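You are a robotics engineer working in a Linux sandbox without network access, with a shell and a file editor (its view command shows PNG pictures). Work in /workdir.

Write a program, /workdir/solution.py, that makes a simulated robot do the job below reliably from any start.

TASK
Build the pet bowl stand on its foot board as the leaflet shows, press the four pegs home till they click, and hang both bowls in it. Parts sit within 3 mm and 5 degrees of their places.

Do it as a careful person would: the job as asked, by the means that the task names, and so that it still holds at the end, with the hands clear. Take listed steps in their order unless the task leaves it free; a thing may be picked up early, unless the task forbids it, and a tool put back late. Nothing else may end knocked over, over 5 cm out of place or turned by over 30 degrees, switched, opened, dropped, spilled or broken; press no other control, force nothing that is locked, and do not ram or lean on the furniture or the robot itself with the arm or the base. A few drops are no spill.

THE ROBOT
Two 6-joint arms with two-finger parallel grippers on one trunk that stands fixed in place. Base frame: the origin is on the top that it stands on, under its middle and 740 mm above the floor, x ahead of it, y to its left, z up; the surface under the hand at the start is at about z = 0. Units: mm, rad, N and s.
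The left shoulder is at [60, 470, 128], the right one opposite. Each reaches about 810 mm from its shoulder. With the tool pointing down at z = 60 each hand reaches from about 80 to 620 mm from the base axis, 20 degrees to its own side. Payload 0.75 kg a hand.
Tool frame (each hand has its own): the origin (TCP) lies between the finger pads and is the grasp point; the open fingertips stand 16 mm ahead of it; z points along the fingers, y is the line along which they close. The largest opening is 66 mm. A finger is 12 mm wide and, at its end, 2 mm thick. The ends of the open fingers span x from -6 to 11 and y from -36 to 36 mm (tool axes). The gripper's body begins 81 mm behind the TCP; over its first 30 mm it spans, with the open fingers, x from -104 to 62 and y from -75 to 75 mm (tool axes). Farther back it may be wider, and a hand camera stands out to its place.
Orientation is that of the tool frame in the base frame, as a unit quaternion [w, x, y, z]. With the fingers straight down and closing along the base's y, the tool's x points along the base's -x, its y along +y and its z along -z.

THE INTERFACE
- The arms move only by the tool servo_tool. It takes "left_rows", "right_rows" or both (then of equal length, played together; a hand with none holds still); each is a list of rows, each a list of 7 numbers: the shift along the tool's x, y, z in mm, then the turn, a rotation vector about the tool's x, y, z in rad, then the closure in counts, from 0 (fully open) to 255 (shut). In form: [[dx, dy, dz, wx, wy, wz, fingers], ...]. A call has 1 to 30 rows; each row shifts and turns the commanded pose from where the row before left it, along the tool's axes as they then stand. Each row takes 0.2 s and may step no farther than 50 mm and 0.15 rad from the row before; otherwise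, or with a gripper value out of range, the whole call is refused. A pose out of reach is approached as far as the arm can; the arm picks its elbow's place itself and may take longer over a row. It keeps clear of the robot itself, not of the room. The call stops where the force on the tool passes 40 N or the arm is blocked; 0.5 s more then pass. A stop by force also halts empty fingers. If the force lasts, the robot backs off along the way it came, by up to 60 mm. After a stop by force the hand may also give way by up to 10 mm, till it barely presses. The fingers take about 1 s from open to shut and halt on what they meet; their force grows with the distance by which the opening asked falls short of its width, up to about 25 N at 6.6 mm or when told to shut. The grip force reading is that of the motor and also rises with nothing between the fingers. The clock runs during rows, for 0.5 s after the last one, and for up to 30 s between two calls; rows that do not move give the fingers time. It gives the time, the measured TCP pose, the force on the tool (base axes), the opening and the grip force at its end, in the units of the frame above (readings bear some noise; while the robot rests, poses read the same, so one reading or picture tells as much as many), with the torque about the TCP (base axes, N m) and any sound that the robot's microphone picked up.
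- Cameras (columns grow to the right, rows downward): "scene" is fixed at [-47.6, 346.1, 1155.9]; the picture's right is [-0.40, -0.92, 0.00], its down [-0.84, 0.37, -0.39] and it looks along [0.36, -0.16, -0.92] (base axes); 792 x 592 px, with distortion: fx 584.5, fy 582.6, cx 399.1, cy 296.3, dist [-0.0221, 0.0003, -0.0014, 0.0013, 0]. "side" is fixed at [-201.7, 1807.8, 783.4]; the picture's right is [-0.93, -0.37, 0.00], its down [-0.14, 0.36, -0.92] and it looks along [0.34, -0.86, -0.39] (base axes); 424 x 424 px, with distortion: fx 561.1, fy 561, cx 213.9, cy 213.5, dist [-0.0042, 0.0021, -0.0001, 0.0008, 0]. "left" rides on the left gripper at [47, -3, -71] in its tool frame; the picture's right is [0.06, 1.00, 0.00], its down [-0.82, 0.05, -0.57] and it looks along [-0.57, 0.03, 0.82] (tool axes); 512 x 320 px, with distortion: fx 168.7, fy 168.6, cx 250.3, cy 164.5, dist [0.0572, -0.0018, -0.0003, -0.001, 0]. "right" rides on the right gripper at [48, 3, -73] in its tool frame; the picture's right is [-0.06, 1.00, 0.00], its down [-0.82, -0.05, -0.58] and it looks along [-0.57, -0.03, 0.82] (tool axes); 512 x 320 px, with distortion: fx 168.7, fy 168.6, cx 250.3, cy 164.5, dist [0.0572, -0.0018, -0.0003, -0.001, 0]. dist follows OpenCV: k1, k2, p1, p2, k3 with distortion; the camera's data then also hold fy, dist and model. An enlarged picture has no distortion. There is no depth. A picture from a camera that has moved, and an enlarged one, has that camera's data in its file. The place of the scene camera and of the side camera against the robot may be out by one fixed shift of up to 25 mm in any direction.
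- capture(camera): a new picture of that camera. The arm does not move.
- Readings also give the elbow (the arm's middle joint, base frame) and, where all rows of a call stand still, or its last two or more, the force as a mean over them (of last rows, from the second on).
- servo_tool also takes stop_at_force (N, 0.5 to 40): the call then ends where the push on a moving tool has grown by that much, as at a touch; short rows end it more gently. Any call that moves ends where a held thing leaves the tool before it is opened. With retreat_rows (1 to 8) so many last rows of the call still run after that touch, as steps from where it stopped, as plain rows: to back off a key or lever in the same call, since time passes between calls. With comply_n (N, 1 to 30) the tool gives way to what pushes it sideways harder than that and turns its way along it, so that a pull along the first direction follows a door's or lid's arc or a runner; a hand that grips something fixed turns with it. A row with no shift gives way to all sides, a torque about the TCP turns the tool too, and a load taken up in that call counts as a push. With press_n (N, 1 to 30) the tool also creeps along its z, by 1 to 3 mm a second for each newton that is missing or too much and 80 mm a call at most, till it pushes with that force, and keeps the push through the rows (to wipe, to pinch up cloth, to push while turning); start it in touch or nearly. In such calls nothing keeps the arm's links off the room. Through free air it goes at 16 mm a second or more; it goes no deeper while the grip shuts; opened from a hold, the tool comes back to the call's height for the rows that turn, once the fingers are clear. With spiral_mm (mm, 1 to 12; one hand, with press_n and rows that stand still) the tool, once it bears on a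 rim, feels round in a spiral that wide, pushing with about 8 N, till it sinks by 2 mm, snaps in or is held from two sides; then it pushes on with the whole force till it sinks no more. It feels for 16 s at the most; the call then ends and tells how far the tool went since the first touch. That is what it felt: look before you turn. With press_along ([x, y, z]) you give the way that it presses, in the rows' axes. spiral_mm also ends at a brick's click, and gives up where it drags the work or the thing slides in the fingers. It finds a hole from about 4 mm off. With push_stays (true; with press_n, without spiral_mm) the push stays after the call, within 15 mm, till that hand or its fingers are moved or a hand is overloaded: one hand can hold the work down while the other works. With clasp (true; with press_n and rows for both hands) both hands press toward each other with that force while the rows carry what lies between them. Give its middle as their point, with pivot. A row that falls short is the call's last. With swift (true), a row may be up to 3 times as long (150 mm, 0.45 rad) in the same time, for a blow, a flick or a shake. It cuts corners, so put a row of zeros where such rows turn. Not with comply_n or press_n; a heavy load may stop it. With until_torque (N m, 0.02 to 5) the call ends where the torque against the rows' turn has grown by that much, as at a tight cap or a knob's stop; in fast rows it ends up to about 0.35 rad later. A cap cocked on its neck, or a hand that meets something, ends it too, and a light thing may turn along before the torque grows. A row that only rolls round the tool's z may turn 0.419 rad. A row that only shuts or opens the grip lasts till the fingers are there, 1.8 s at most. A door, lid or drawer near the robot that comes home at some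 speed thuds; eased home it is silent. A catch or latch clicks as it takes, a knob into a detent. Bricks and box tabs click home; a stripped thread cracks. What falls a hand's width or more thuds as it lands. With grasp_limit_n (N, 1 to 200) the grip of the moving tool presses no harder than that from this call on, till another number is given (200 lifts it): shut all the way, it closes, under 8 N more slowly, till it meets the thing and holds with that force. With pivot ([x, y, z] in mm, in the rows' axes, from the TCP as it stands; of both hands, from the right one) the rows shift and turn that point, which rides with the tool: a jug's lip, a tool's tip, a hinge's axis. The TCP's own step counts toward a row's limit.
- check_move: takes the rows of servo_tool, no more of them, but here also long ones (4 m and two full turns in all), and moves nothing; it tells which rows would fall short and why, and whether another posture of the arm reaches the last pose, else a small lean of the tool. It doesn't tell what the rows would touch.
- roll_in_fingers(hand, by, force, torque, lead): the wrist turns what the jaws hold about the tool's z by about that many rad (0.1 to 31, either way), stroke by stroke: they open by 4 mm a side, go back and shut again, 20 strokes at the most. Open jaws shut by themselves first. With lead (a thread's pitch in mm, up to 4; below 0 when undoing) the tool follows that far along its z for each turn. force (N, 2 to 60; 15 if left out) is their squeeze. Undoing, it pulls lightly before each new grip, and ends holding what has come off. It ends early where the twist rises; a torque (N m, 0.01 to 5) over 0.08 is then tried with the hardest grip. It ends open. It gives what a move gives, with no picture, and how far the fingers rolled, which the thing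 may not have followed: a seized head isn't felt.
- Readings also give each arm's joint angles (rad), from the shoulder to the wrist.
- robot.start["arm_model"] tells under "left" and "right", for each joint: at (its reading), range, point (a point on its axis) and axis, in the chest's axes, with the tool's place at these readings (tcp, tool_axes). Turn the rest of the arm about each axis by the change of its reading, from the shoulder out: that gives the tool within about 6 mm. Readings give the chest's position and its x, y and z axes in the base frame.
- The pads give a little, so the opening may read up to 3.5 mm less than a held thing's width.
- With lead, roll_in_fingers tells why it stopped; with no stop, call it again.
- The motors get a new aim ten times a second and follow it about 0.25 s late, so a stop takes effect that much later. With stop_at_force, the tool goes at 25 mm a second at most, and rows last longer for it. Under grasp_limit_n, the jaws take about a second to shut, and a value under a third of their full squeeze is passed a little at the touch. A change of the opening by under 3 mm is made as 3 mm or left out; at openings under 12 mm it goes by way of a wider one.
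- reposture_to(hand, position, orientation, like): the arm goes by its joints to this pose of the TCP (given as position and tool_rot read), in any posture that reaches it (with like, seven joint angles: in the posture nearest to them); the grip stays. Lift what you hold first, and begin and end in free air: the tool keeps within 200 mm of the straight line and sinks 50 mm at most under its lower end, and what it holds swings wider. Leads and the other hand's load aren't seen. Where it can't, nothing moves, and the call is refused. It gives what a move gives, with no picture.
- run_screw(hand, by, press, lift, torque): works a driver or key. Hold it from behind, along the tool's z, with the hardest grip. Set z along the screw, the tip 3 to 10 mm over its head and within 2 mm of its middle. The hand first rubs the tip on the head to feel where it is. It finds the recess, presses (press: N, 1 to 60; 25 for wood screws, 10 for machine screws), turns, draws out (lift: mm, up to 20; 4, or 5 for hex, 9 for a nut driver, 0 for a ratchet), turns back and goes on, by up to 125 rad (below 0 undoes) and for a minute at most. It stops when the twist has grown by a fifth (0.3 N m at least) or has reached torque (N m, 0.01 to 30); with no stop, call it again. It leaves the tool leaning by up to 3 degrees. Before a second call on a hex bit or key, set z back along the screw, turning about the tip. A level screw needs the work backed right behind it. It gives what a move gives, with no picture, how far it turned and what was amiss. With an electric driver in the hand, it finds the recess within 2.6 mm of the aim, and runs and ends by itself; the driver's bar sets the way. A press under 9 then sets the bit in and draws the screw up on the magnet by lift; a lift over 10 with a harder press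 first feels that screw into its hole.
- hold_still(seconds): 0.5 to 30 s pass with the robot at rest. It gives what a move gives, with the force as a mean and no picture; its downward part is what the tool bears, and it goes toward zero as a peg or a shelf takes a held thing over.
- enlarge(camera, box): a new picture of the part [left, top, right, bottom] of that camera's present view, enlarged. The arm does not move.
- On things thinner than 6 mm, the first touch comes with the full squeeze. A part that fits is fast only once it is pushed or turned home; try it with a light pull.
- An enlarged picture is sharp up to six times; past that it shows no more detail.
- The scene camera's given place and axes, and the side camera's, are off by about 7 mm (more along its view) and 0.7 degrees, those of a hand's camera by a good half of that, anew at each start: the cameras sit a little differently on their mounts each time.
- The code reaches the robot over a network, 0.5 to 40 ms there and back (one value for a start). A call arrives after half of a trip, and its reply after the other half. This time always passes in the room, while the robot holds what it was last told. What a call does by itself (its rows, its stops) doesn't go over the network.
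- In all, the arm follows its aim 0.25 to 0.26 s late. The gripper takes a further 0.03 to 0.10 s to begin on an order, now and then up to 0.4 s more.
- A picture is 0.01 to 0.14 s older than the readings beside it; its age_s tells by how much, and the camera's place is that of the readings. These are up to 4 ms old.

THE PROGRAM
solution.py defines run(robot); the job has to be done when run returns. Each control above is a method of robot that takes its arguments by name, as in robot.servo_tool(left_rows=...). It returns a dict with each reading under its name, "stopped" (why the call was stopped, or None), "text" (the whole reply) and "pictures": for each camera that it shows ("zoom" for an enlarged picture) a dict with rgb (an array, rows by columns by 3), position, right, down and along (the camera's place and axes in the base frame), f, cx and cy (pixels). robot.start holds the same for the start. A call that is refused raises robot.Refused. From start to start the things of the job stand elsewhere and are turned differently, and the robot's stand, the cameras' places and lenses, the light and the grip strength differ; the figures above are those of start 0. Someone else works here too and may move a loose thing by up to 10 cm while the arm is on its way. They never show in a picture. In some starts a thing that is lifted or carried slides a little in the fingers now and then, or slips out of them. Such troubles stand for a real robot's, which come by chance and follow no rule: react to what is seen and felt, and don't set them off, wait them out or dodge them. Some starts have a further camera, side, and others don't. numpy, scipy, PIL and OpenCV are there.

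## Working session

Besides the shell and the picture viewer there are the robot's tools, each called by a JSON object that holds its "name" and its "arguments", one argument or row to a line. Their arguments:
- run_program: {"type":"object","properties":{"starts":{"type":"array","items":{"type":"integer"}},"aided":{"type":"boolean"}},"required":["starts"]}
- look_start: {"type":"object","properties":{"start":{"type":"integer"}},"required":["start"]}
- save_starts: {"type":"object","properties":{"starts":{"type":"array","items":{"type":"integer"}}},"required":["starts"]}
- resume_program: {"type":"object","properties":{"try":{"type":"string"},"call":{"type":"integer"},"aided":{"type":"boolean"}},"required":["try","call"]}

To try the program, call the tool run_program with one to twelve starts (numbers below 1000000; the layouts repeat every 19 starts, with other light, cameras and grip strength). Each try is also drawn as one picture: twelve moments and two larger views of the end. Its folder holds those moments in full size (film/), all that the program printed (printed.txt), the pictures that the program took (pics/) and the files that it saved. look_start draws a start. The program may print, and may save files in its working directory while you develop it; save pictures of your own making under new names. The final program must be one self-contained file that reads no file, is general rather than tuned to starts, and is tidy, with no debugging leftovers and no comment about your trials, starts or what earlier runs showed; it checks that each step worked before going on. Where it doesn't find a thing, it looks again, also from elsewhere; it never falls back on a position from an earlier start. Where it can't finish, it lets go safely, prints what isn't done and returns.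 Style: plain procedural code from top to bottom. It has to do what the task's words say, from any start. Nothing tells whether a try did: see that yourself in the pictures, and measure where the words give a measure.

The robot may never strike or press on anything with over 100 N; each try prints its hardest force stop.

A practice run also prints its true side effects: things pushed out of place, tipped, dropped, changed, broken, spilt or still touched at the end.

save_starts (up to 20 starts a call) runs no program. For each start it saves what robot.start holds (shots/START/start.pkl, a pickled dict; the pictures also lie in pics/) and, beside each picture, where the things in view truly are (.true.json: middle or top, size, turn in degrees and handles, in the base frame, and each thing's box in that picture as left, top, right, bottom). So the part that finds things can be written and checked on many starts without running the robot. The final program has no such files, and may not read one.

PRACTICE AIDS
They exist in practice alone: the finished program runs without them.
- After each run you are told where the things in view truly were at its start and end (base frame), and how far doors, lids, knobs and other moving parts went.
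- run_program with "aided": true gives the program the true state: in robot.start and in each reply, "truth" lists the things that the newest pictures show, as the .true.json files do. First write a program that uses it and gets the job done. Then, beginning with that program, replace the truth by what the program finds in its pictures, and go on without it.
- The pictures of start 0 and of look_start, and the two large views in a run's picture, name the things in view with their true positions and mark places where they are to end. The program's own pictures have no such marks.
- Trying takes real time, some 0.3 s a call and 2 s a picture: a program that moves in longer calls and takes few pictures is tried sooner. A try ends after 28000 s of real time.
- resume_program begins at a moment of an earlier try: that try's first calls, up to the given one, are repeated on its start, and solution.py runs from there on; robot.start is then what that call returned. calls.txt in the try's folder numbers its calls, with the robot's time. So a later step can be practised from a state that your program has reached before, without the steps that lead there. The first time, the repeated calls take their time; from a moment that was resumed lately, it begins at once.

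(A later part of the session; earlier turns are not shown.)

```bash
cd /workdir && cat src/f_find.py src/x_dev.py tmp/dev.py tmp/lg.sh tmp/mos.py tmp/crop.py tmp/sim.py; ls runs | tail -20; ls tmp
```

```text
# ---------------------------------------------------------------- finding the parts from above

BENCH = (30, 760, -560, 790)


def on_plane(view, uv, z):
    """Where the rays of pixels of an undistorted picture meet a level plane."""
    ray = np.c_[(np.reshape(uv, (-1, 2)) - view['c']) / view['f'], np.ones(np.size(uv) // 2)] @ view['T'][:3, :3].T
    return view['T'][:3, 3] + ray * ((z - view['T'][2, 3]) / ray[:, 2:])


def stitch(tiles):
    """One picture from enlarged ones of the same camera."""
    f = tiles[0]['f']
    corners = np.array([(np.array([[0, 0], t['rgb'].shape[1::-1]]) - t['c']) * f / t['f'] for t in tiles])
    lo, hi = corners[:, 0].min(0), corners[:, 1].max(0)
    size = tuple(int(n) for n in hi - lo)
    rgb, weight = np.zeros(size[::-1] + (3,), np.float32), np.full(size[::-1], 1e-6, np.float32)
    for t in tiles:
        k = f / t['f']
        M = np.c_[np.diag(k), -t['c'] * k - lo]
        w = cv2.distanceTransform(np.pad(np.ones(np.subtract(t['rgb'].shape[:2], 4), np.uint8), 2), cv2.DIST_L1, 3)
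        w = cv2.warpAffine(np.minimum(w, 25), M, size)
        rgb += cv2.warpAffine(t['rgb'], M, size) * w[..., None]
        weight += w
    return dict(tiles[0], c=-lo, rgb=rgb / weight[..., None])


def hull_pixels(view, shape, T, grow=0.0):
    half = np.array(shape['half']) + grow
    if shape['material'] == 'steel':
        a = np.linspace(0, 2 * np.pi, 24)
        pts = np.r_[np.c_[np.cos(a), np.sin(a), a * 0 + 1] * half, np.c_[np.cos(a), np.sin(a), a * 0 - 1.4] * half * 0.7]
    else:
        pts = (np.array(list(np.ndindex(2, 2, 2))) * 2 - 1) * half
    return cv2.convexHull(project(view, apply(T, pts)).clip(-1e4, 1e4).round().astype(np.int32))


def edge_support(view, shape, T, walls):
    """How well a picture bears out every edge of a shape, inner ones too."""
    P, N, outline, uv, normal, _, level = edges_in_view(view, shape, T, walls)
    if not len(P):
        return 0.0
    px = view['f'][0] / apply(inv(view['T']) @ T, P)[:, 2]
    offset, strength = find_edges(view, shape['material'], uv, normal, outline, level, int(0.7 * np.median(px)) + 2)
    return ((strength * (np.abs(offset) < np.maximum(0.7 * px, 1.0)[:, None])).max(1).clip(0, 0.3) - 0.1).sum()


def guesses(view, kind, contour, level):
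    """Poses of a part lying on the bench whose outline fits a blob's, with their scores."""
    shape, field = SHAPES[kind], outline_field(view, SHAPES[kind]['material'])
    rim = on_plane(view, contour, 10 + level)
    step = np.roll(rim, -7, 0) - np.roll(rim, 7, 0)
    yaws = np.radians(np.arange(180))
    votes = np.exp(-(wrap(2 * (np.arctan2(step[:, 1], step[:, 0])[:, None] - yaws)) / 0.12) ** 2).sum(0)
    peaks = (votes >= np.roll(votes, 1)) & (votes > np.roll(votes, -1)) & (votes > 0.35 * votes.max())
    yaws = yaws[peaks][np.argsort(-votes[peaks])[:3]]
    yaws = {'leg': np.r_[yaws, yaws + np.pi], 'peg': np.arange(24) * np.pi / 12, 'bowl': [0.0]}.get(kind, yaws)
    box = cv2.boundingRect(contour)
    pitch = max(2, int(np.sqrt(box[2] * box[3] / 2500)))
    spots = np.stack(np.meshgrid(np.arange(box[0], box[0] + box[2], pitch), np.arange(box[1], box[1] + box[3], pitch)), -1).reshape(-1, 2)
    hull, middle, found = cv2.convexHull(contour), contour[:, 0].mean(0), []
    spots = spots[[cv2.pointPolygonTest(hull, (int(u), int(v)), True) > -pitch for u, v in spots]]
    for rest in shape['rests']:
        for yaw in yaws:
            T = pose(on_plane(view, middle, rest[2, 3] + level)[0], rot(EZ * yaw) @ rest[:3, :3])
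            _, uv, bins, weight = outline_points(view, shape, T)
            if len(uv) < 8:
                continue
            at = (spots[:, None] + uv - middle + 0.5).astype(int).clip(0, np.array(field.shape[:0:-1]) - 1)
            score = 1 / (1 + (field[bins, at[..., 1], at[..., 0]] / (3.0 + 1.5 * pitch)) ** 2) @ weight
            T[:3, 3] = on_plane(view, spots[score.argmax()], T[2, 3])[0]
            found.append((score.max(), kind, rest, T))
    return found


def find_parts(view, kinds, area, level=0.0, loose=0.0):
    """Every part of these kinds (of one material) that a picture from above shows lying at a level, best first."""
    material, found = SHAPES[kinds[0]]['material'], []
    mm = view['T'][2, 3] / view['f'][0]
    least = (1200 if material == 'steel' else 0.8 * min(np.prod(sorted(SHAPES[k]['half'])[::2]) for k in kinds)) / mm ** 2
    mask = cv2.morphologyEx((material_map(view, material) > 0.5).astype(np.uint8) * area, cv2.MORPH_OPEN, np.ones((3, 3), np.uint8))
    for _ in range(40):
        contour = max(cv2.findContours(mask, cv2.RETR_EXTERNAL, cv2.CHAIN_APPROX_NONE)[0], key=cv2.contourArea, default=None)
        if contour is None or cv2.contourArea(contour) < least:
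            break
        extent = max(cv2.minAreaRect(contour)[1]) * mm
        tried = [g for k in kinds if 0.7 < extent / max(SHAPES[k]['half']) < 9 for g in guesses(view, k, contour, level)]
        best = None
        for _, kind, rest, T in sorted((g for g in tried if g[0] > 0.35), key=lambda g: -g[0])[:3]:
            shape = SHAPES[kind]
            cov = spread(T, (3, 3, 1), (0.3, 0.3, 6 if kind == 'peg' else 2)) + loose * spread(T, 25, 1, view['T'])
            U, _, share = refine([view], shape, search(view, shape, T, cov, count=200)[0], T, cov)
            score = outline_match(view, shape, U) + share
            if score > 1.2 and (best is None or score > best['score']):
                best = dict(kind=kind, T=U, seen=inv(view['T']) @ U, rest=pose(EZ * level) @ rest, score=score)
            if score > 1.7:
                break
        before = mask.sum()
        if best is not None:
            cv2.fillConvexPoly(mask, hull_pixels(view, SHAPES[best['kind']], best['T'], 2), 0)
        if before - mask.sum() > 0.5 * least:
            found.append(best)
        else:
            cv2.drawContours(mask, [contour], -1, 0, -1)
    return sorted(found, key=lambda p: -p['score'])


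def find_leaflet(view, area):
    """The leaflet as an obstacle: it rises from the longest straight front edge of white paper on the bench."""
    xs, ys = np.arange(380, 740, 2.0), np.arange(-450, 750, 4.0)
    uv = project(view, np.stack(np.broadcast_arrays(xs[None], ys[:, None], 0.0), -1))
    rgb, free = sample(view['rgb'], uv), (sample(area, uv) > 0) & in_picture(view, uv)
    light, tint = rgb.min(2), np.abs(chroma(rgb) - view['grey']).max(2)
    step = np.minimum(light[:, 6:-1], light[:, 7:]) / (np.maximum(light[:, :-7], light[:, 2:-5]) + 5)
    edge = (step > 1.3) & (tint[:, 6:-1] < 0.15) & free[:, 6:-1] & free[:, 2:-5] & (light[:, 6:-1] > 1.15 * np.median(light[free]))
    row, column = np.nonzero(edge & ~np.roll(edge, 1, 1))
    pts, best = np.c_[xs[column] + 11, ys[row]], None
    for slope, x in itertools.product(np.arange(-0.3, 0.3, 0.01), np.arange(380, 760, 3)):
        on = pts[np.abs(pts[:, 0] - x - slope * pts[:, 1]) < 3.5]
        if len(on) > 50:
            counts = np.searchsorted(on[:, 1], on[:, 1] + 440) - np.arange(len(on))
            on = on[counts.argmax():][:counts.max()]
            score = min(len(on), 90) - 0.15 * on[:, 0].mean()
            if len(on) > 50 and (best is None or score > best[0]):
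                best = score, on
    if best is None:
        return []
    slope, x = np.polyfit(best[1][:, 1], best[1][:, 0], 1)
    y = (best[1][0, 1] + best[1][-1, 1]) / 2
    return [(solid((-4, 180, -213, 213, 0), (135, 180, -213, 213, 262), 2000), pose((x + slope * y, y, 0), rot(-EZ * np.arctan(slope))))]


# ================================================================ DEV ONLY
import pickle, time, os, sys, traceback, copy
np.set_printoptions(suppress=True, linewidth=200, precision=1)
DEV = dict(calls=[], n=0, out=None, t0=time.process_time(), w0=time.time())
def log(*a):
    if DEV['out'] is None: DEV['out'] = open('dbg.txt', 'w')
    print('%3d %5.0f' % (DEV['n'], state['reply']['t'] if state else 0), *a, file=DEV['out'], flush=True)
def tw(T):
    x = untwist(T); return np.r_[x[:3], np.degrees(x[3:])]
def sd(C):
    x = np.sqrt(np.abs(np.diag(C))); return np.r_[x[:3], np.degrees(x[3:])]
class Rec:
    def __init__(s, robot): s.r = robot; s.start = robot.start; s.Refused = robot.Refused
    def __getattr__(s, k):
        def f(**kw):
            r = getattr(s.r, k)(**kw); DEV['n'] += 1
            DEV['calls'].append((k, kw, {a: b if a != 'pictures' else {c: {x: y for x, y in p.items() if x != 'rgb'} for c, p in b.items()} for a, b in r.items()}))
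            if 'text' in r and not r.get('pictures'):
                head = [l for l in r['text'].split('\n') if not l.startswith(('t:', 'left', 'right', 'chest', 'stops so', 'truth'))]
                if head: log('REPLY', k, head)
            if r.get('truth'): DEV['truth'] = r['truth']
            return r
        return f
def overlay(view, shape, T, colour, walls=None):
    k = 2 if view['rgb'].shape[1] <= 512 else 1
    if 'dbg' not in view:
        view['dbg'] = cv2.resize(view['rgb'].clip(0, 255).astype(np.uint8), None, fx=k, fy=k); view['n'] = DEV['n']
    for u in edges_in_view(view, shape, T, walls)[3]:
        x, y = np.round((u + .5) * k - .5).astype(int); view["dbg"][y:y + 2, x:x + 2] = colour
    os.makedirs('dbg', exist_ok=True); cv2.imwrite('dbg/%03d.jpg' % view['n'], view['dbg'][..., ::-1], [cv2.IMWRITE_JPEG_QUALITY, 92, cv2.IMWRITE_JPEG_SAMPLING_FACTOR, cv2.IMWRITE_JPEG_SAMPLING_FACTOR_444])
_observe, _refine = observe, refine
def refine(views, shape, T, prior, cov, walls=None, *a):
    r = _refine(views, shape, T, prior, cov, walls, *a); DEV['fit'] = (r, walls, shape); return r
def observe(view, name, *a, **k):
    DEV['fit'] = None; X, _, C = relative(name, view['frame']); T = locate(name); V = locate(view['frame'])
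    ok = _observe(view, name, *a, **k)
    if DEV['fit']:
        (U, post, share), walls, shape = DEV['fit']; v = dict(view, T=V)
        if not ok: overlay(v, shape, T, (255, 0, 255), walls)
        overlay(v, shape, U, (0, 0, 255) if ok else (255, 0, 0), walls); view['dbg'], view['n'] = v['dbg'], v['n']
        log('   obs', view['frame'][:5], name, ok, '%.2f' % share, tw(inv(T) @ U), 'prior', sd(C))
    return ok
def checkpoint(tag):
    pickle.dump(({k: v for k, v in state.items() if k != 'robot'}, things, arms, DEV['n']), open('ck_%d.pkl' % DEV['n'], 'wb')); log('CHECKPOINT', tag)
def restore(robot, path):
    s, t, a, DEV['n'] = pickle.load(open(path, 'rb'))
    for d, e in ((state, s), (things, t), (arms, a)): d.clear(); d.update(e)
    state['robot'] = robot
    if 'left_position' in robot.start: note_reply(robot.start)
def report():
    for n in parts(): log('  part', n, locate(n)[:3, 3], locate(n)[2, :3], things[n]['parent'], 'LOST' if things[n]['lost'] else '')
    for h in SIDE: log('  arm', h, np.degrees(arms[h]['offsets']), 'base', tw(inv(pose(SHOULDER[h])) @ things[h + ' base']['T'] @ pose(SHOULDER[h])), 'mount', tw(inv(arms[h]['mount']) @ things[h + ' camera']['T']), 'lag', (arms[h]['lag'] * 1e3).round().astype(int).tolist())
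def traced(name):
    f = globals()[name]
    def g(*a, **k):
        t = time.process_time(); r = f(*a, **k)
        short = lambda x: x if isinstance(x, (str, bool, int, type(None))) else round(float(x), 1) if isinstance(x, (float, np.floating)) else bool(x) if isinstance(x, np.bool_) else '.'
        log(name, *[short(x) for x in a], '->', short(r), 'cpu %.1f' % (time.process_time() - t) if time.process_time() - t > .5 else ''); return r
    globals()[name] = g
def run(robot):
    robot = Rec(robot)
    try:
        main(robot)
    except Exception:
        log(traceback.format_exc()); print(traceback.format_exc()[-600:])
    finally:
        pickle.dump(DEV['calls'], open('calls.pkl', 'wb'))
        if state: report(); checkpoint('end')
        print('cpu %.0f wall %.0f' % (time.process_time() - DEV['t0'], time.time() - DEV['w0']))
for n in ('survey','calibrate','travel','settle_twin','close_in','take','slide','watch','insert','insert_rail','lay_on','pick','pass_on','put_down','place','grip'): traced(n)
_settle,_dip,_bear=settle,dip,bear_down
def settle(hand,T,point,within,*a):
    n=DEV['n']; m0=shortfall(hand,T,point); r=_settle(hand,T,point,within,*a); m=shortfall(hand,T,point)
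    log('  settle',r,DEV['n']-n,np.r_[m0[:3],np.degrees(m0[3:])],'->',np.r_[m[:3],np.degrees(m[3:])]); return r
def where(hand):
    n=held(hand); i=DEV.get('seat')
    return '' if n is None or i is None else (tw(inv(seat_pose(i))@locate(n)),'F',state['reply'][hand+'_contact_force'])
def dip(hand,point,d):
    r=_dip(hand,point,d); log('  dip %.1f'%d,r,*where(hand)); return r
def bear_down(hand,T,point,f,*a):
    r=_bear(hand,T,point,f,*a); log('  bear',f,r,*where(hand)); return r
def do(kind,count=9):
    for _ in range(count):
        seats=[i for i,s in enumerate(SEATS) if s['kind']==kind and i not in state['seated']]
        if not seats: return True
        step=plan(kind,seats)
        if step is None: log('NO PLAN'); return
        log('STEP',{k:v for k,v in step.items() if k in ('do','hand','name','seat','cost','chain','opening')}); DEV['seat']=step.get('seat')
        r={'pick':pick,'pass':pass_on,'put down':put_down,'place':place}[step['do']](step)
        if step['do']=='place' and not r: log('SEATED',tw(inv(seat_pose(step['seat']))@locate(state['seated'][step['seat']])))
        if r: print(kind,step['do'],r); state['mishaps'][step['blame']]=state['mishaps'].get(step['blame'],0)+.5
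        if any(things[n]['lost'] for n in parts()): survey()
        checkpoint(step['do'])
        if r and step['do']=='place': return
    return all(i in state['seated'] for i,s in enumerate(SEATS) if s['kind']==kind)
_feel=feel_in
def feel_in(hand,*a):
    t=state['reply']['t']; r=_feel(hand,*a); log('  feel',*a,r,'%.1f s'%(state['reply']['t']-t),*where(hand)); return r
def where(hand):
    n=held(hand); i=DEV.get('seat')
    return '' if n is None or i is None else (tw(inv(seat_pose(i))@locate(n)),proud(n,i),'F',state['reply'][hand+'_contact_force'])
_slide=slide
def slide(hand,*a,**k):
    r=_slide(hand,*a,**k)
    if k.get('free') is False: log('  lower',r,*where(hand))
    return r
_lu,_lg,_sl=line_up,let_go,see_load
def line_up(hand,*a):
    r=_lu(hand,*a); log('  lined',a[-1][0].round(),'tilt %.0f'%tilt_of(locate(hand)),*where(hand)); return r
def let_go(hand,*a):
    log('  letgo',*where(hand)); return _lg(hand,*a)
_fo=feet_out
def feet_out(hand,*a):
    r=_fo(hand,*a); log('  lower out',r,*where(hand)); return r
#!/bin/bash
# tmp/lg.sh run [from to]
awk -v a=${2:-0} -v b=${3:-99999} '$1>=a && $1<=b' runs/$1/dbg.txt | grep -E "STEP|REPLY|dip|bear|feel|SEATED|turned|lined|lower|letgo|False [0-9]\.[0-9]|press|-> [a-z]|NO PLAN|LOST" | sed -e "s/np.float64//; s/'//g; s/  */ /g" | cut -c1-150
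import cv2,numpy as np,sys,glob
run=sys.argv[1]; ns=sys.argv[2:]; ims=[]
for n in ns:
    f=glob.glob(f'runs/{run}/dbg/{int(n):03d}.jpg') or glob.glob(f'runs/{run}/pics/{int(n):03d}_*.png'); im=cv2.imread(f[0])
    W,H=(960,600) if len(ns)<=4 else (640,400)
    k=min(W/im.shape[1],H/im.shape[0]); im=cv2.resize(im,None,fx=k,fy=k,interpolation=cv2.INTER_AREA); o=np.zeros((H,W,3),np.uint8); o[:im.shape[0],:im.shape[1]]=im[:H,:W]
    cv2.putText(o,n,(5,22),0,.7,(0,255,0),2); ims.append(o)
c=2 if len(ns)<=4 else 3
while len(ims)%c: ims.append(ims[0]*0)
cv2.imwrite('tmp/o.png',np.vstack([np.hstack(ims[i:i+c]) for i in range(0,len(ims),c)]))
import cv2,numpy as np,sys,glob
run=sys.argv[1]; x0,y0,x1,y1=map(int,sys.argv[2].split(',')); ims=[]
ns=sys.argv[3:]
for n in ns:
    f=glob.glob(f'runs/{run}/dbg/{int(n):03d}.jpg'); im=cv2.imread(f[0])[y0:y1,x0:x1]
    k=min(1900/min(len(ns),4)/im.shape[1],500/im.shape[0]); im=cv2.resize(im,None,fx=k,fy=k,interpolation=cv2.INTER_CUBIC); cv2.putText(im,n,(5,22),0,.7,(0,255,0),2); ims.append(im)
c=min(len(ns),4)
while len(ims)%c: ims.append(ims[0]*0)
cv2.imwrite('tmp/o.png',np.vstack([np.hstack(ims[i:i+c]) for i in range(0,len(ims),c)]))
exec(open('tmp/meas.py').read())
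KIND={'foot board':'board','stand leg':'leg','long rail':'long rail','end rail':'end rail','narrow cross rail':'cross rail','two-hole stand top':'top','steel pet bowl':'bowl','dark peg':'peg'}
class Fake:
    def __init__(s,st): s.start=st
def world(k):
    """belief from the saved start picture by the program's own finder + truth"""
    st=pickle.load(open('shots/%d/start.pkl'%k,'rb')); begin(Fake(st)); state.update(seated={0:'board'},mishaps={})
    tr=json.load(open('shots/%d/pics/000_scene.true.json'%k))['things']
    return st,tr
def fill(k):
    st,tr=world(k); rng=np.random.default_rng(k)
    for t in tr:
        kind=KIND[t['name']]; c=np.array(t['centre'])
        if t['tilt']>45:
            T=pose([c[0],c[1],0])@turned(EZ,t['yaw']-90)@SHAPES[kind]['rests'][0]
            if kind=='leg': T=T@turned(EZ,rng.choice([180,90]))
        else: T=pose(c)@turned(EZ,t['yaw'])
        hang(missing(kind)[0],None,T,doubt(1,1),kind=kind,lost=False,built=False)
    v=state['lens']['scene']; v['frame']='scene camera'
    state['fixtures']=find_leaflet(v,unexplained(v))
def play_plan(k,verbose=True):
    fill(k); out=[]; t0=time.time()
    for kind in ['leg','long rail','end rail','cross rail','top','peg','bowl']:
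        while True:
            seats=[i for i,s in enumerate(SEATS) if s['kind']==kind and i not in state['seated']]
            if not seats or (kind=='peg' and len(seats)==1): break
            t=time.time(); s=plan(kind,seats); dt=time.time()-t
            if s is None: out.append('NONE(%s)'%kind); 
            if s is None:
                h=next((h for h in SIDE if held(h)),None)
                n=held(h) if h else [n for n in parts(kind) if n not in state['seated'].values()][0]
                things[n].update(parent=None,T=seat_pose(seats[0])); state['seated'][seats[0]]=n; continue
            h=s['hand']; tag='(%.0fs)'%dt if dt>3 else ''
            if s['do']=='pick':
                out.append('|%s %s%.0f c%.1f%s'%(kind[:2],h[0].upper(),tilt_of(locate(s['name'])@s['grasp']['T']),s['cost'],tag))
                things[s['name']].update(parent=h,T=inv(s['grasp']['T'])); arms[h]['width']=s['grasp']['width']
            elif s['do']=='pass':
                n=held(h); things[n].update(parent=OTHER[h],T=inv(s['grasp']['T'])); arms[OTHER[h]]['width']=s['grasp']['width']; out.append('pass'+tag)
            elif s['do']=='put down':
                things[held(h)].update(parent=None,T=s['at']); out.append('put'+tag)
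            else:
                n=held(h); P=seat_pose(s['seat']); out.append('>%s%.0f%s'%(h[0].upper(),tilt_of(P@inv(s['turn'])@inv(things[n]['T'])),tag))
                things[n].update(parent=None,T=P); state['seated'][s['seat']]=n
            if len(out)>90: break
    print(k,len(state['fixtures']),' '.join(out),'%.0fs'%(time.time()-t0),flush=True)
if __name__=='__main__' and len(sys.argv)>1:
    for k in sys.argv[1:]: play_plan(int(k))
008_start9
009_start9
010_start9
011_start9
012_start0
012_start9
013_start0
013_start9
014_start9
015_start9
016_start9
017_start0
017_start2
017_start7
017_start9
018_start0
019_start0
020_start0
021_start0
022_start0
a.png
b.png
cal9.pkl
crop.py
dev.py
e.py
e_park.py
lg.sh
m.py
meas.py
mos.py
mount9.pkl
o.png
o1.png
o1.txt
o2.png
o2.txt
ov0.png
ov12.png
ov16.png
ov4.png
ov8.png
sim.py
sub.py
t.py
t2.py
t3.py
t4.py
x_base.py
```

```bash
cd /workdir && tmp/lg.sh 022_start0 370 720; ls runs/022_start0 runs/022_start0/film
```

```text
370 419 lower out [False False] [-1.1 -1.3 0.3 0.2 0.5 0. ] [ 1.5 -0.8] F [0.7, 0.0, 5.6]
371 421 lower None [ 0.3 0.3 0.1 -0.2 0.1 -0.1] [ 0.3 -0.1] F [1.9, -6.0, 2.5]
372 421 obs right board False 0.11 [-0. 0.1 0.1 0. -0.2 0.2] prior [0.5 0.4 0.4 0.1 0.1 0.1]
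373 421 lower out [False False] [-0.8 -0.9 -0.5 0.1 0.1 -0.1] [-0.2 -0.7] F [1.9, -6.0, 2.5]
373 421 letgo [-0.8 -0.9 -0.5 0.1 0.1 -0.1] [-0.2 -0.7] F [1.9, -6.0, 2.5]
377 425 obs right board False 0.13 [-0. -0.1 -0. 0. -0.1 0.3] prior [0.9 0.8 0.4 0.1 0.1 0.3]
379 425 SEATED [-0.3 -0. -0. 1.8 0. -0. ]
379 425 STEP {do: pick, hand: left, name: end rail 2, opening: 42, cost: (0.00024277466167354), chain: [(left, 0)]}
392 446 STEP {do: place, hand: left, seat: 7, opening: 40.8, cost: (0.011236539494254976), chain: [(left, 60)]}
397 456 obs scene end rail 2 False 0.17 [ 0. -0.3 0.1 -0.3 -0. -0.1] prior [0.4 0.3 0.5 0.7 0.4 0.2]
399 458 lower None [ 0.9 -0.6 36.3 0. -5.1 0.3] [31.5 41.1] F [-0.6, 1.9, -1.5]
400 458 obs right end rail 2 False 0.64 [ 0.1 0.1 0.1 -0. 0. -0.4] prior [0.6 0.5 0.7 0.7 0.4 0.3]
402 458 obs scene end rail 2 False 0.00 [0. 0. 0. 0. 0. 0.] prior [0.3 0.3 0.5 0.7 0.4 0.2]
408 463 lined -54.0 tilt 2 [-0.1 -0.5 35.4 -0. -5.4 -0.4] [30.4 40.6] F [0.5, -6.3, 0.9]
409 464 dip 7.4 None [ 1. -1.3 28.4 0.1 -7.1 -0.4] [21.7 35.2] F [0.3, -0.5, 2.0]
411 464 obs left long rail 2 False 0.11 [-0. 0.3 -0. -0.1 0. 0.1] prior [0.2 0.3 0.4 0.4 0.1 0.1]
411 464 lower out [False True] [-0.1 -1.3 28.6 0.1 -7.4 -0.5] [21.8 35.7] F [0.3, -0.5, 2.0]
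412 466 lower None [-2.3 -1.5 26.2 -0.1 -6.8 -0.5] [19.9 32.7] F [1.8, 3.0, 8.0]
415 466 obs scene end rail 2 False 0.00 [0. 0. 0. 0. 0. 0.] prior [0.3 0.2 0.4 0.5 0.4 0.2]
427 476 lined 54.0 tilt 2 [-3.2 0.6 26.2 -0.2 -5.5 -1. ] [21.1 31.5] F [0.5, -2.3, 1.0]
428 477 dip 8.5 None [-3. 0.4 17. -0.3 -7.6 -1.1] [10. 24.4] F [-1.1, 3.2, 5.1]
430 477 lower out [False False] [-5.1 0.3 16.5 -0.2 2.6 -1.3] [19. 14.1] F [-1.1, 3.2, 5.1]
431 479 lower None [-1.8 0.4 10. 0.3 0.8 -0.3] [10.7 9.2] F [-0.4, -2.4, 7.7]
433 479 lower out [False False] [-3.7 0.4 9.4 0.4 8.2 -0.4] [17.3 1.8] F [-0.4, -2.4, 7.7]
434 482 lower None [-0.8 0.1 2.1 -0.1 0.6 0.1] [2.7 1.6] F [-0.5, 5.5, 1.7]
436 482 lower out [False False] [-2.6 0.2 2. -0.1 5.7 -0.1] [ 7.5 -3.3] F [-0.5, 5.5, 1.7]
437 485 lower None [-1.4 -0.1 -0.4 -0.1 0.6 -0.1] [ 0.2 -1. ] F [-0.6, 6.3, 0.3]
439 485 lower out [False False] [-3.1 0.2 -0.7 0. 2. -0.3] [ 1.2 -2.5] F [-0.6, 6.3, 0.3]
440 487 lower None [-1.3 0.1 -0.3 -0.1 0.8 0.1] [ 0.4 -1.1] F [-0.9, 5.2, 3.0]
442 487 lower out [False False] [-2.5 0.1 -0.9 -0. 2.7 0.1] [ 1.7 -3.5] F [-0.9, 5.2, 3.0]
443 489 lower None [-0.6 0.3 -1.1 -0.1 0.6 -0.1] [-0.5 -1.6] F [0.2, 6.0, 2.8]
445 489 lower out [False False] [-3. 0.2 -1.3 0. 4.5 -0.3] [ 3. -5.5] F [0.2, 6.0, 2.8]
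446 491 lower None [-1.2 0.3 -1.4 -0.1 0.6 -0. ] [-0.8 -1.9] F [-1.3, 6.9, 2.6]
448 491 lower out [False False] [-4.3 0.3 -2.4 -0.1 5.9 -0.1] [ 3.3 -7.9] F [-1.3, 6.9, 2.6]
449 494 lower None [-1.8 0.3 -2.1 -0. 0.8 -0.1] [-1.3 -2.9] F [-0.6, 5.3, 3.5]
451 494 lower out [False False] [-4.4 0.3 -3.4 0. 5.3 -0.2] [ 1.7 -8.3] F [-0.6, 5.3, 3.5]
451 494 letgo [-4.4 0.3 -3.4 0. 5.3 -0.2] [ 1.7 -8.3] F [-0.6, 5.3, 3.5]
457 498 obs scene end rail 2 False 0.62 [-0.1 1.2 -0.1 1.5 -0. 0.1] prior [0.7 0.5 0.3 1.6 0.2 0.4]
457 498 SEATED [ 1.1 1.9 -0. -0.9 0. 2.3]
457 498 STEP {do: pick, hand: left, name: end rail 1, opening: 42, cost: (0.3808909045199653), chain: [(left, 1)]}
464 511 obs left peg 3 False 0.64 [-0.5 0.8 0.6 -0.1 0. -0. ] prior [0.8 0.6 0.5 0.7 1.2 1.4]
470 517 obs left peg 3 False 0.59 [-0.8 0.8 1.1 0.8 -0.7 0.1] prior [0.9 0.8 0.7 0.7 1.2 1.4]
470 517 STEP {do: place, hand: left, seat: 8, opening: 41.0, cost: (0.3189089993639208), chain: [(left, 60)]}
477 528 lower None [ 0.2 -0.3 37.1 -0.1 -5. 0. ] [32.4 41.9] F [-5.8, 3.5, -2.0]
487 533 lined -54.0 tilt 15 [-0.4 0.5 36.3 -0.1 -5.2 0.5] [31.4 41.3] F [-6.4, 3.2, -2.6]
488 535 dip 8.4 None [-0.7 -0.1 31.1 0.4 -5.6 0.3] [25.8 36.4] F [-3.9, 2.7, 2.2]
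489 536 dip 2.8 None [-0.8 -0.1 31.1 0.4 -5.6 0.3] [25.8 36.4] F [-3.4, 1.5, 1.8]
491 536 lower out [ True True] [-2.3 -0.2 31.5 0.6 -5.4 0.3] [26.4 36.7] F [-3.4, 1.5, 1.8]
492 538 lower None [ 2.2 1.2 37.3 0.1 -5.3 -0.4] [32.3 42.3] F [7.2, -3.5, -0.7]
502 543 lined -54.0 tilt 15 [ 0.2 1.4 37.5 -0.1 -5.1 -0.6] [32.8 42.4] F [-6.4, 2.4, -2.1]
503 545 dip 9.8 None [-0.1 0.9 31.4 0.6 -5.6 -0.7] [26.2 36.7] F [-5.7, 2.8, 3.2]
504 546 dip 3.2 None [-0.6 0.1 30.9 0.7 -5.6 -0.7] [25.7 36.3] F [-7.7, 4.6, 0.7]
506 546 lower out [ True True] [-1.9 -0. 31.4 0.8 -3.8 -0.7] [27.8 35. ] F [-7.7, 4.6, 0.7]
507 548 lower None [ 0. -2.3 37. 0.1 -5.2 -0.1] [32.2 41.9] F [-0.5, 0.9, -5.6]
516 552 lined -54.0 tilt 13 [-0. -2.1 37. 0.2 -5.2 -0.6] [32.1 42. ] F [-7.3, 3.0, -2.9]
517 554 dip 9.1 None [-0.5 -2.5 28.4 1.3 -5.9 -0.7] [22.9 34.1] F [-6.5, 3.0, -1.2]
519 554 lower out [False True] [-1.8 -2.8 28.7 1.4 -5.8 -0.6] [23.3 34.2] F [-6.5, 3.0, -1.2]
520 555 lower None [-2.8 -1.2 25.5 -0.3 -6.9 -0. ] [19. 32.1] F [7.2, -2.3, 1.8]
530 561 lined 54.0 tilt 11 [-2.9 0.2 23.8 -0.2 -6.8 -0.3] [17.4 30.4] F [8.3, -3.2, 1.9]
531 562 dip 7.4 None [-2.5 0.3 16.7 0.6 -7.6 -0.2] [ 9.7 24. ] F [-1.3, 3.7, 5.1]
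533 562 lower out [False False] [-3.8 0.1 16.5 0.7 -7.3 0. ] [ 9.7 23.6] F [-1.3, 3.7, 5.1]
534 565 lower None [-0.6 -1.4 7.8 0.1 -0. -0.1] [7.8 7.8] F [7.5, -3.3, -0.3]
536 565 lower out [False False] [-2.2 -1.3 8.6 0.2 0.9 -0.1] [9.5 7.8] F [7.5, -3.3, -0.3]
537 567 lower None [-1. -1.7 0.8 0. 0.1 -0.1] [1. 0.7] F [0.7, 0.8, 6.8]
539 567 lower out [False False] [-1.6 -1.7 0.7 0.1 0. -0.2] [0.7 0.7] F [0.7, 0.8, 6.8]
539 567 letgo [-1.6 -1.7 0.7 0.1 0. -0.2] [0.7 0.7] F [0.7, 0.8, 6.8]
543 571 obs right board False 0.63 [-0.3 0.1 0. 0. -0. 0.1] prior [0.8 0.9 0.5 0.1 0.1 0.3]
545 571 SEATED [ 0.4 0. 0.1 -0.9 -0. 0.2]
545 571 STEP {do: pick, hand: right, name: cross rail, opening: 42, cost: (1.3384709620535227), chain: [(right, 1), (left, 1)]}
556 589 STEP {do: put down, hand: right, opening: 40.8, cost: (1.295084216608782), chain: [(right, 60), (left, 0)]}
560 596 dip 4.1 None
560 596 letgo
564 600 obs right board False 0.64 [ 0.1 0.1 0.1 -0. -0. -0. ] prior [0.9 0.9 0.7 0.2 0.2 0.2]
564 600 STEP {do: pick, hand: left, name: cross rail, opening: 42, cost: (0.00025082771024522035), chain: [(left, 0)]}
578 620 STEP {do: place, hand: left, seat: 9, opening: 40.8, cost: (0.0032947992149603925), chain: [(left, 60)]}
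583 628 obs scene long rail 2 False 0.63 [ 0. -0.4 -0.1 0.2 0. -0.1] prior [0.2 0.2 0.2 0.3 0.1 0.1]
583 628 obs scene cross rail False 0.56 [-1.2 -0.1 -0.3 -0.2 -0.6 0. ] prior [1.5 0.5 0.6 0.7 0.8 0.2]
584 628 obs right cross rail False 0.59 [ 0.6 0.9 0.2 0.1 0.3 -0.2] prior [1.6 0.7 0.7 0.7 0.8 0.2]
585 630 lower None [-1.1 -0.6 28.8 -0.1 -4.4 0.1] [24.2 33.5] F [1.6, -0.3, 3.5]
586 630 obs right long rail 1 False 0.64 [-0.1 -0.4 -0.5 0.1 0. -0. ] prior [0.5 0.4 0.4 0.3 0.1 0.1]
588 630 obs scene long rail 2 False 0.59 [ 0. -0.4 -0.1 0.2 0. -0.1] prior [0.2 0.1 0.2 0.3 0.1 0.1]
592 634 obs right long rail 1 False 0.65 [ 0.1 -0.4 -0.5 0.1 0. -0. ] prior [0.4 0.4 0.4 0.3 0.1 0.1]
594 635 lined -60.0 tilt 3 [ 0.2 0.2 27.9 0.3 -4.5 0.5] [23.2 32.6] F [3.1, -4.7, 1.4]
595 636 dip 8.2 None [-0.1 1. 22. 1. -5.3 0.6] [16.5 27.7] F [0.9, 0.0, 6.4]
597 636 lower out [False True] [-1.8 0.6 21.8 1.2 -4.4 0.7] [17.2 26.5] F [0.9, 0.0, 6.4]
598 638 lower None [-2.8 0. 18.4 -0.1 -5.8 0.1] [12.3 24.6] F [-3.2, 7.7, 1.4]
601 638 obs scene long rail 2 False 0.59 [ 0. -0.5 -0.1 0.2 0. -0.1] prior [0.2 0.1 0.2 0.3 0.1 0.1]
605 641 lined 60.0 tilt 4 [-2. -0.7 18.2 0. -4.3 0.5] [13.7 22.7] F [2.9, -3.5, -0.2]
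606 642 dip 7.7 None [-1.3 -0.4 9.4 1. -5.7 0.6] [ 3.4 15.5] F [-1.4, 2.4, 4.1]
607 642 obs right cross rail False 0.64 [-0. 0.6 0.2 -0.1 2.4 -0. ] prior [1. 0.5 0.9 0.6 3. 0.3]
608 642 lower out [False False] [-3.6 -0.5 8.9 1. 4.4 0.7] [13.5 4.3] F [-1.4, 2.4, 4.1]
609 644 lower None [-1.1 -0.8 0.5 -0.2 0.3 0.1] [0.9 0.2] F [-4.6, 6.3, -1.1]
611 644 lower out [False False] [-2.8 -0.8 -0.1 -0.2 7.1 0.5] [ 7.4 -7.5] F [-4.6, 6.3, -1.1]
612 648 lower None [-0.9 -0.7 -2.5 0. 0.4 0.3] [-2.1 -2.9] F [-4.6, 7.3, -2.3]
614 648 lower out [False False] [-2.5 -0.9 -2.4 0.1 3.5 0.2] [ 1.3 -6. ] F [-4.6, 7.3, -2.3]
615 650 lower None [-0.8 0.1 -2. -0.4 0.2 0.3] [-1.7 -2.2] F [-2.6, 7.1, -1.0]
617 650 lower out [False False] [-2.5 -0.2 -0.8 -0.2 2.2 0.1] [ 1.5 -3.2] F [-2.6, 7.1, -1.0]
618 652 lower None [-1.3 -0.5 -1.4 -0.3 0.7 0.2] [-0.7 -2.1] F [-3.4, 8.0, 1.6]
620 652 lower out [False False] [-2.9 -0.6 -1.3 -0.2 1.7 0.1] [ 0.5 -3.2] F [-3.4, 8.0, 1.6]
620 652 letgo [-2.9 -0.6 -1.3 -0.2 1.7 0.1] [ 0.5 -3.2] F [-3.4, 8.0, 1.6]
624 656 obs right long rail 2 False 0.49 [-0. 0.1 -0. 0. -0. -0.1] prior [1.6 1.4 0.5 1.6 0.2 0.5]
626 656 SEATED [-0.3 0. -0. -0.1 0. 0.3]
626 656 STEP {do: pick, hand: left, name: top, opening: 55.5, cost: (0.00022965829440023497), chain: [(left, 0)]}
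629 664 obs left board False 0.60 [-0.6 0.1 -1.5 0.5 0. 0. ] prior [0.6 0.4 0.5 0.1 0.1 0.1]
631 665 obs left board False 0.37 [-0.7 0. 0. -0. -0. -0. ] prior [0.6 0.4 0.6 0.1 0.1 0.1]
633 667 obs left board False 0.62 [-0.8 0.2 -0.5 -0. -0.1 -0. ] prior [0.5 0.3 0.5 0.1 0.1 0.1]
637 671 obs left top False 0.57 [-0. 1.7 -2.1 0.3 -2.8 -0.7] prior [0.4 1.8 1.8 2.8 0.7 1.2]
637 671 STEP {do: place, hand: left, seat: 10, opening: 54.9, cost: (0.11821541596231612), chain: [(left, 14)]}
639 676 obs left top False 0.59 [-0.3 -1.2 -4.3 0. 0.2 0.9] prior [0.3 1.5 1.5 2. 0.1 0.4]
645 683 obs right board False 0.33 [ 0.5 -0. -0.3 0.1 -0.1 -0.1] prior [0.4 0.4 0.4 0.1 0.1 0.1]
649 685 obs right board False 0.38 [ 0.5 0.4 0. 0.1 -0.1 -0.1] prior [0.4 0.4 0.4 0.1 0.1 0.1]
653 688 lined 0.0 tilt 2 [-0.2 -0.2 2.9 -0.9 -0.2 -0.1] [3.3 1.3 4.5 2.4] F [-0.3, -0.3, -6.7]
654 689 dip 3.9 None [ 1.1 -1. 0.5 -0.5 -0.1 -0.2] [ 0.9 -0.3 1.3 0.1] F [-4.3, 4.6, -1.3]
655 691 dip 1.5 None [ 1.6 -1.7 0.5 -0.5 -0.1 -0.2] [ 0.9 -0.3 1.3 0.1] F [-4.0, 3.5, -1.1]
655 691 letgo [ 1.6 -1.7 0.5 -0.5 -0.1 -0.2] [ 0.9 -0.3 1.3 0.1] F [-4.0, 3.5, -1.1]
659 695 obs right board False 0.32 [ 0.8 0.6 0. 0.1 -0.1 -0.1] prior [0.9 0.8 0.4 0.1 0.1 0.3]
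661 695 SEATED [ 1.5 -3.6 0.2 -0.1 -0. -0.2]
runs/022_start0:
calls.pkl
calls.txt
ck_257.pkl
ck_297.pkl
ck_308.pkl
ck_379.pkl
ck_392.pkl
ck_457.pkl
ck_470.pkl
ck_545.pkl
ck_556.pkl
ck_564.pkl
ck_578.pkl
ck_626.pkl
ck_637.pkl
ck_661.pkl
dbg
dbg.txt
film
film.png
pics
printed.txt
solution.py

runs/022_start0/film:
00_308s.png
01_325s.png
02_361s.png
03_381s.png
04_425s.png
05_451s.png
06_503s.png
07_529s.png
08_587s.png
09_619s.png
10_686s.png
11_695s.png
```

```bash
cd /workdir && python3 tmp/mos.py 022_start0 410 411 429 430 432 433 435 436 450 && awk '$1>=408 && $1<=436' runs/022_start0/dbg.txt | cut -c1-170
```

```text
Traceback (most recent call last):
  File "/workdir/tmp/mos.py", line 4, in <module>
    f=glob.glob(f'runs/{run}/dbg/{int(n):03d}.jpg') or glob.glob(f'runs/{run}/pics/{int(n):03d}_*.png'); im=cv2.imread(f[0])
                                                                                                                       ~^^^
IndexError: list index out of range
```

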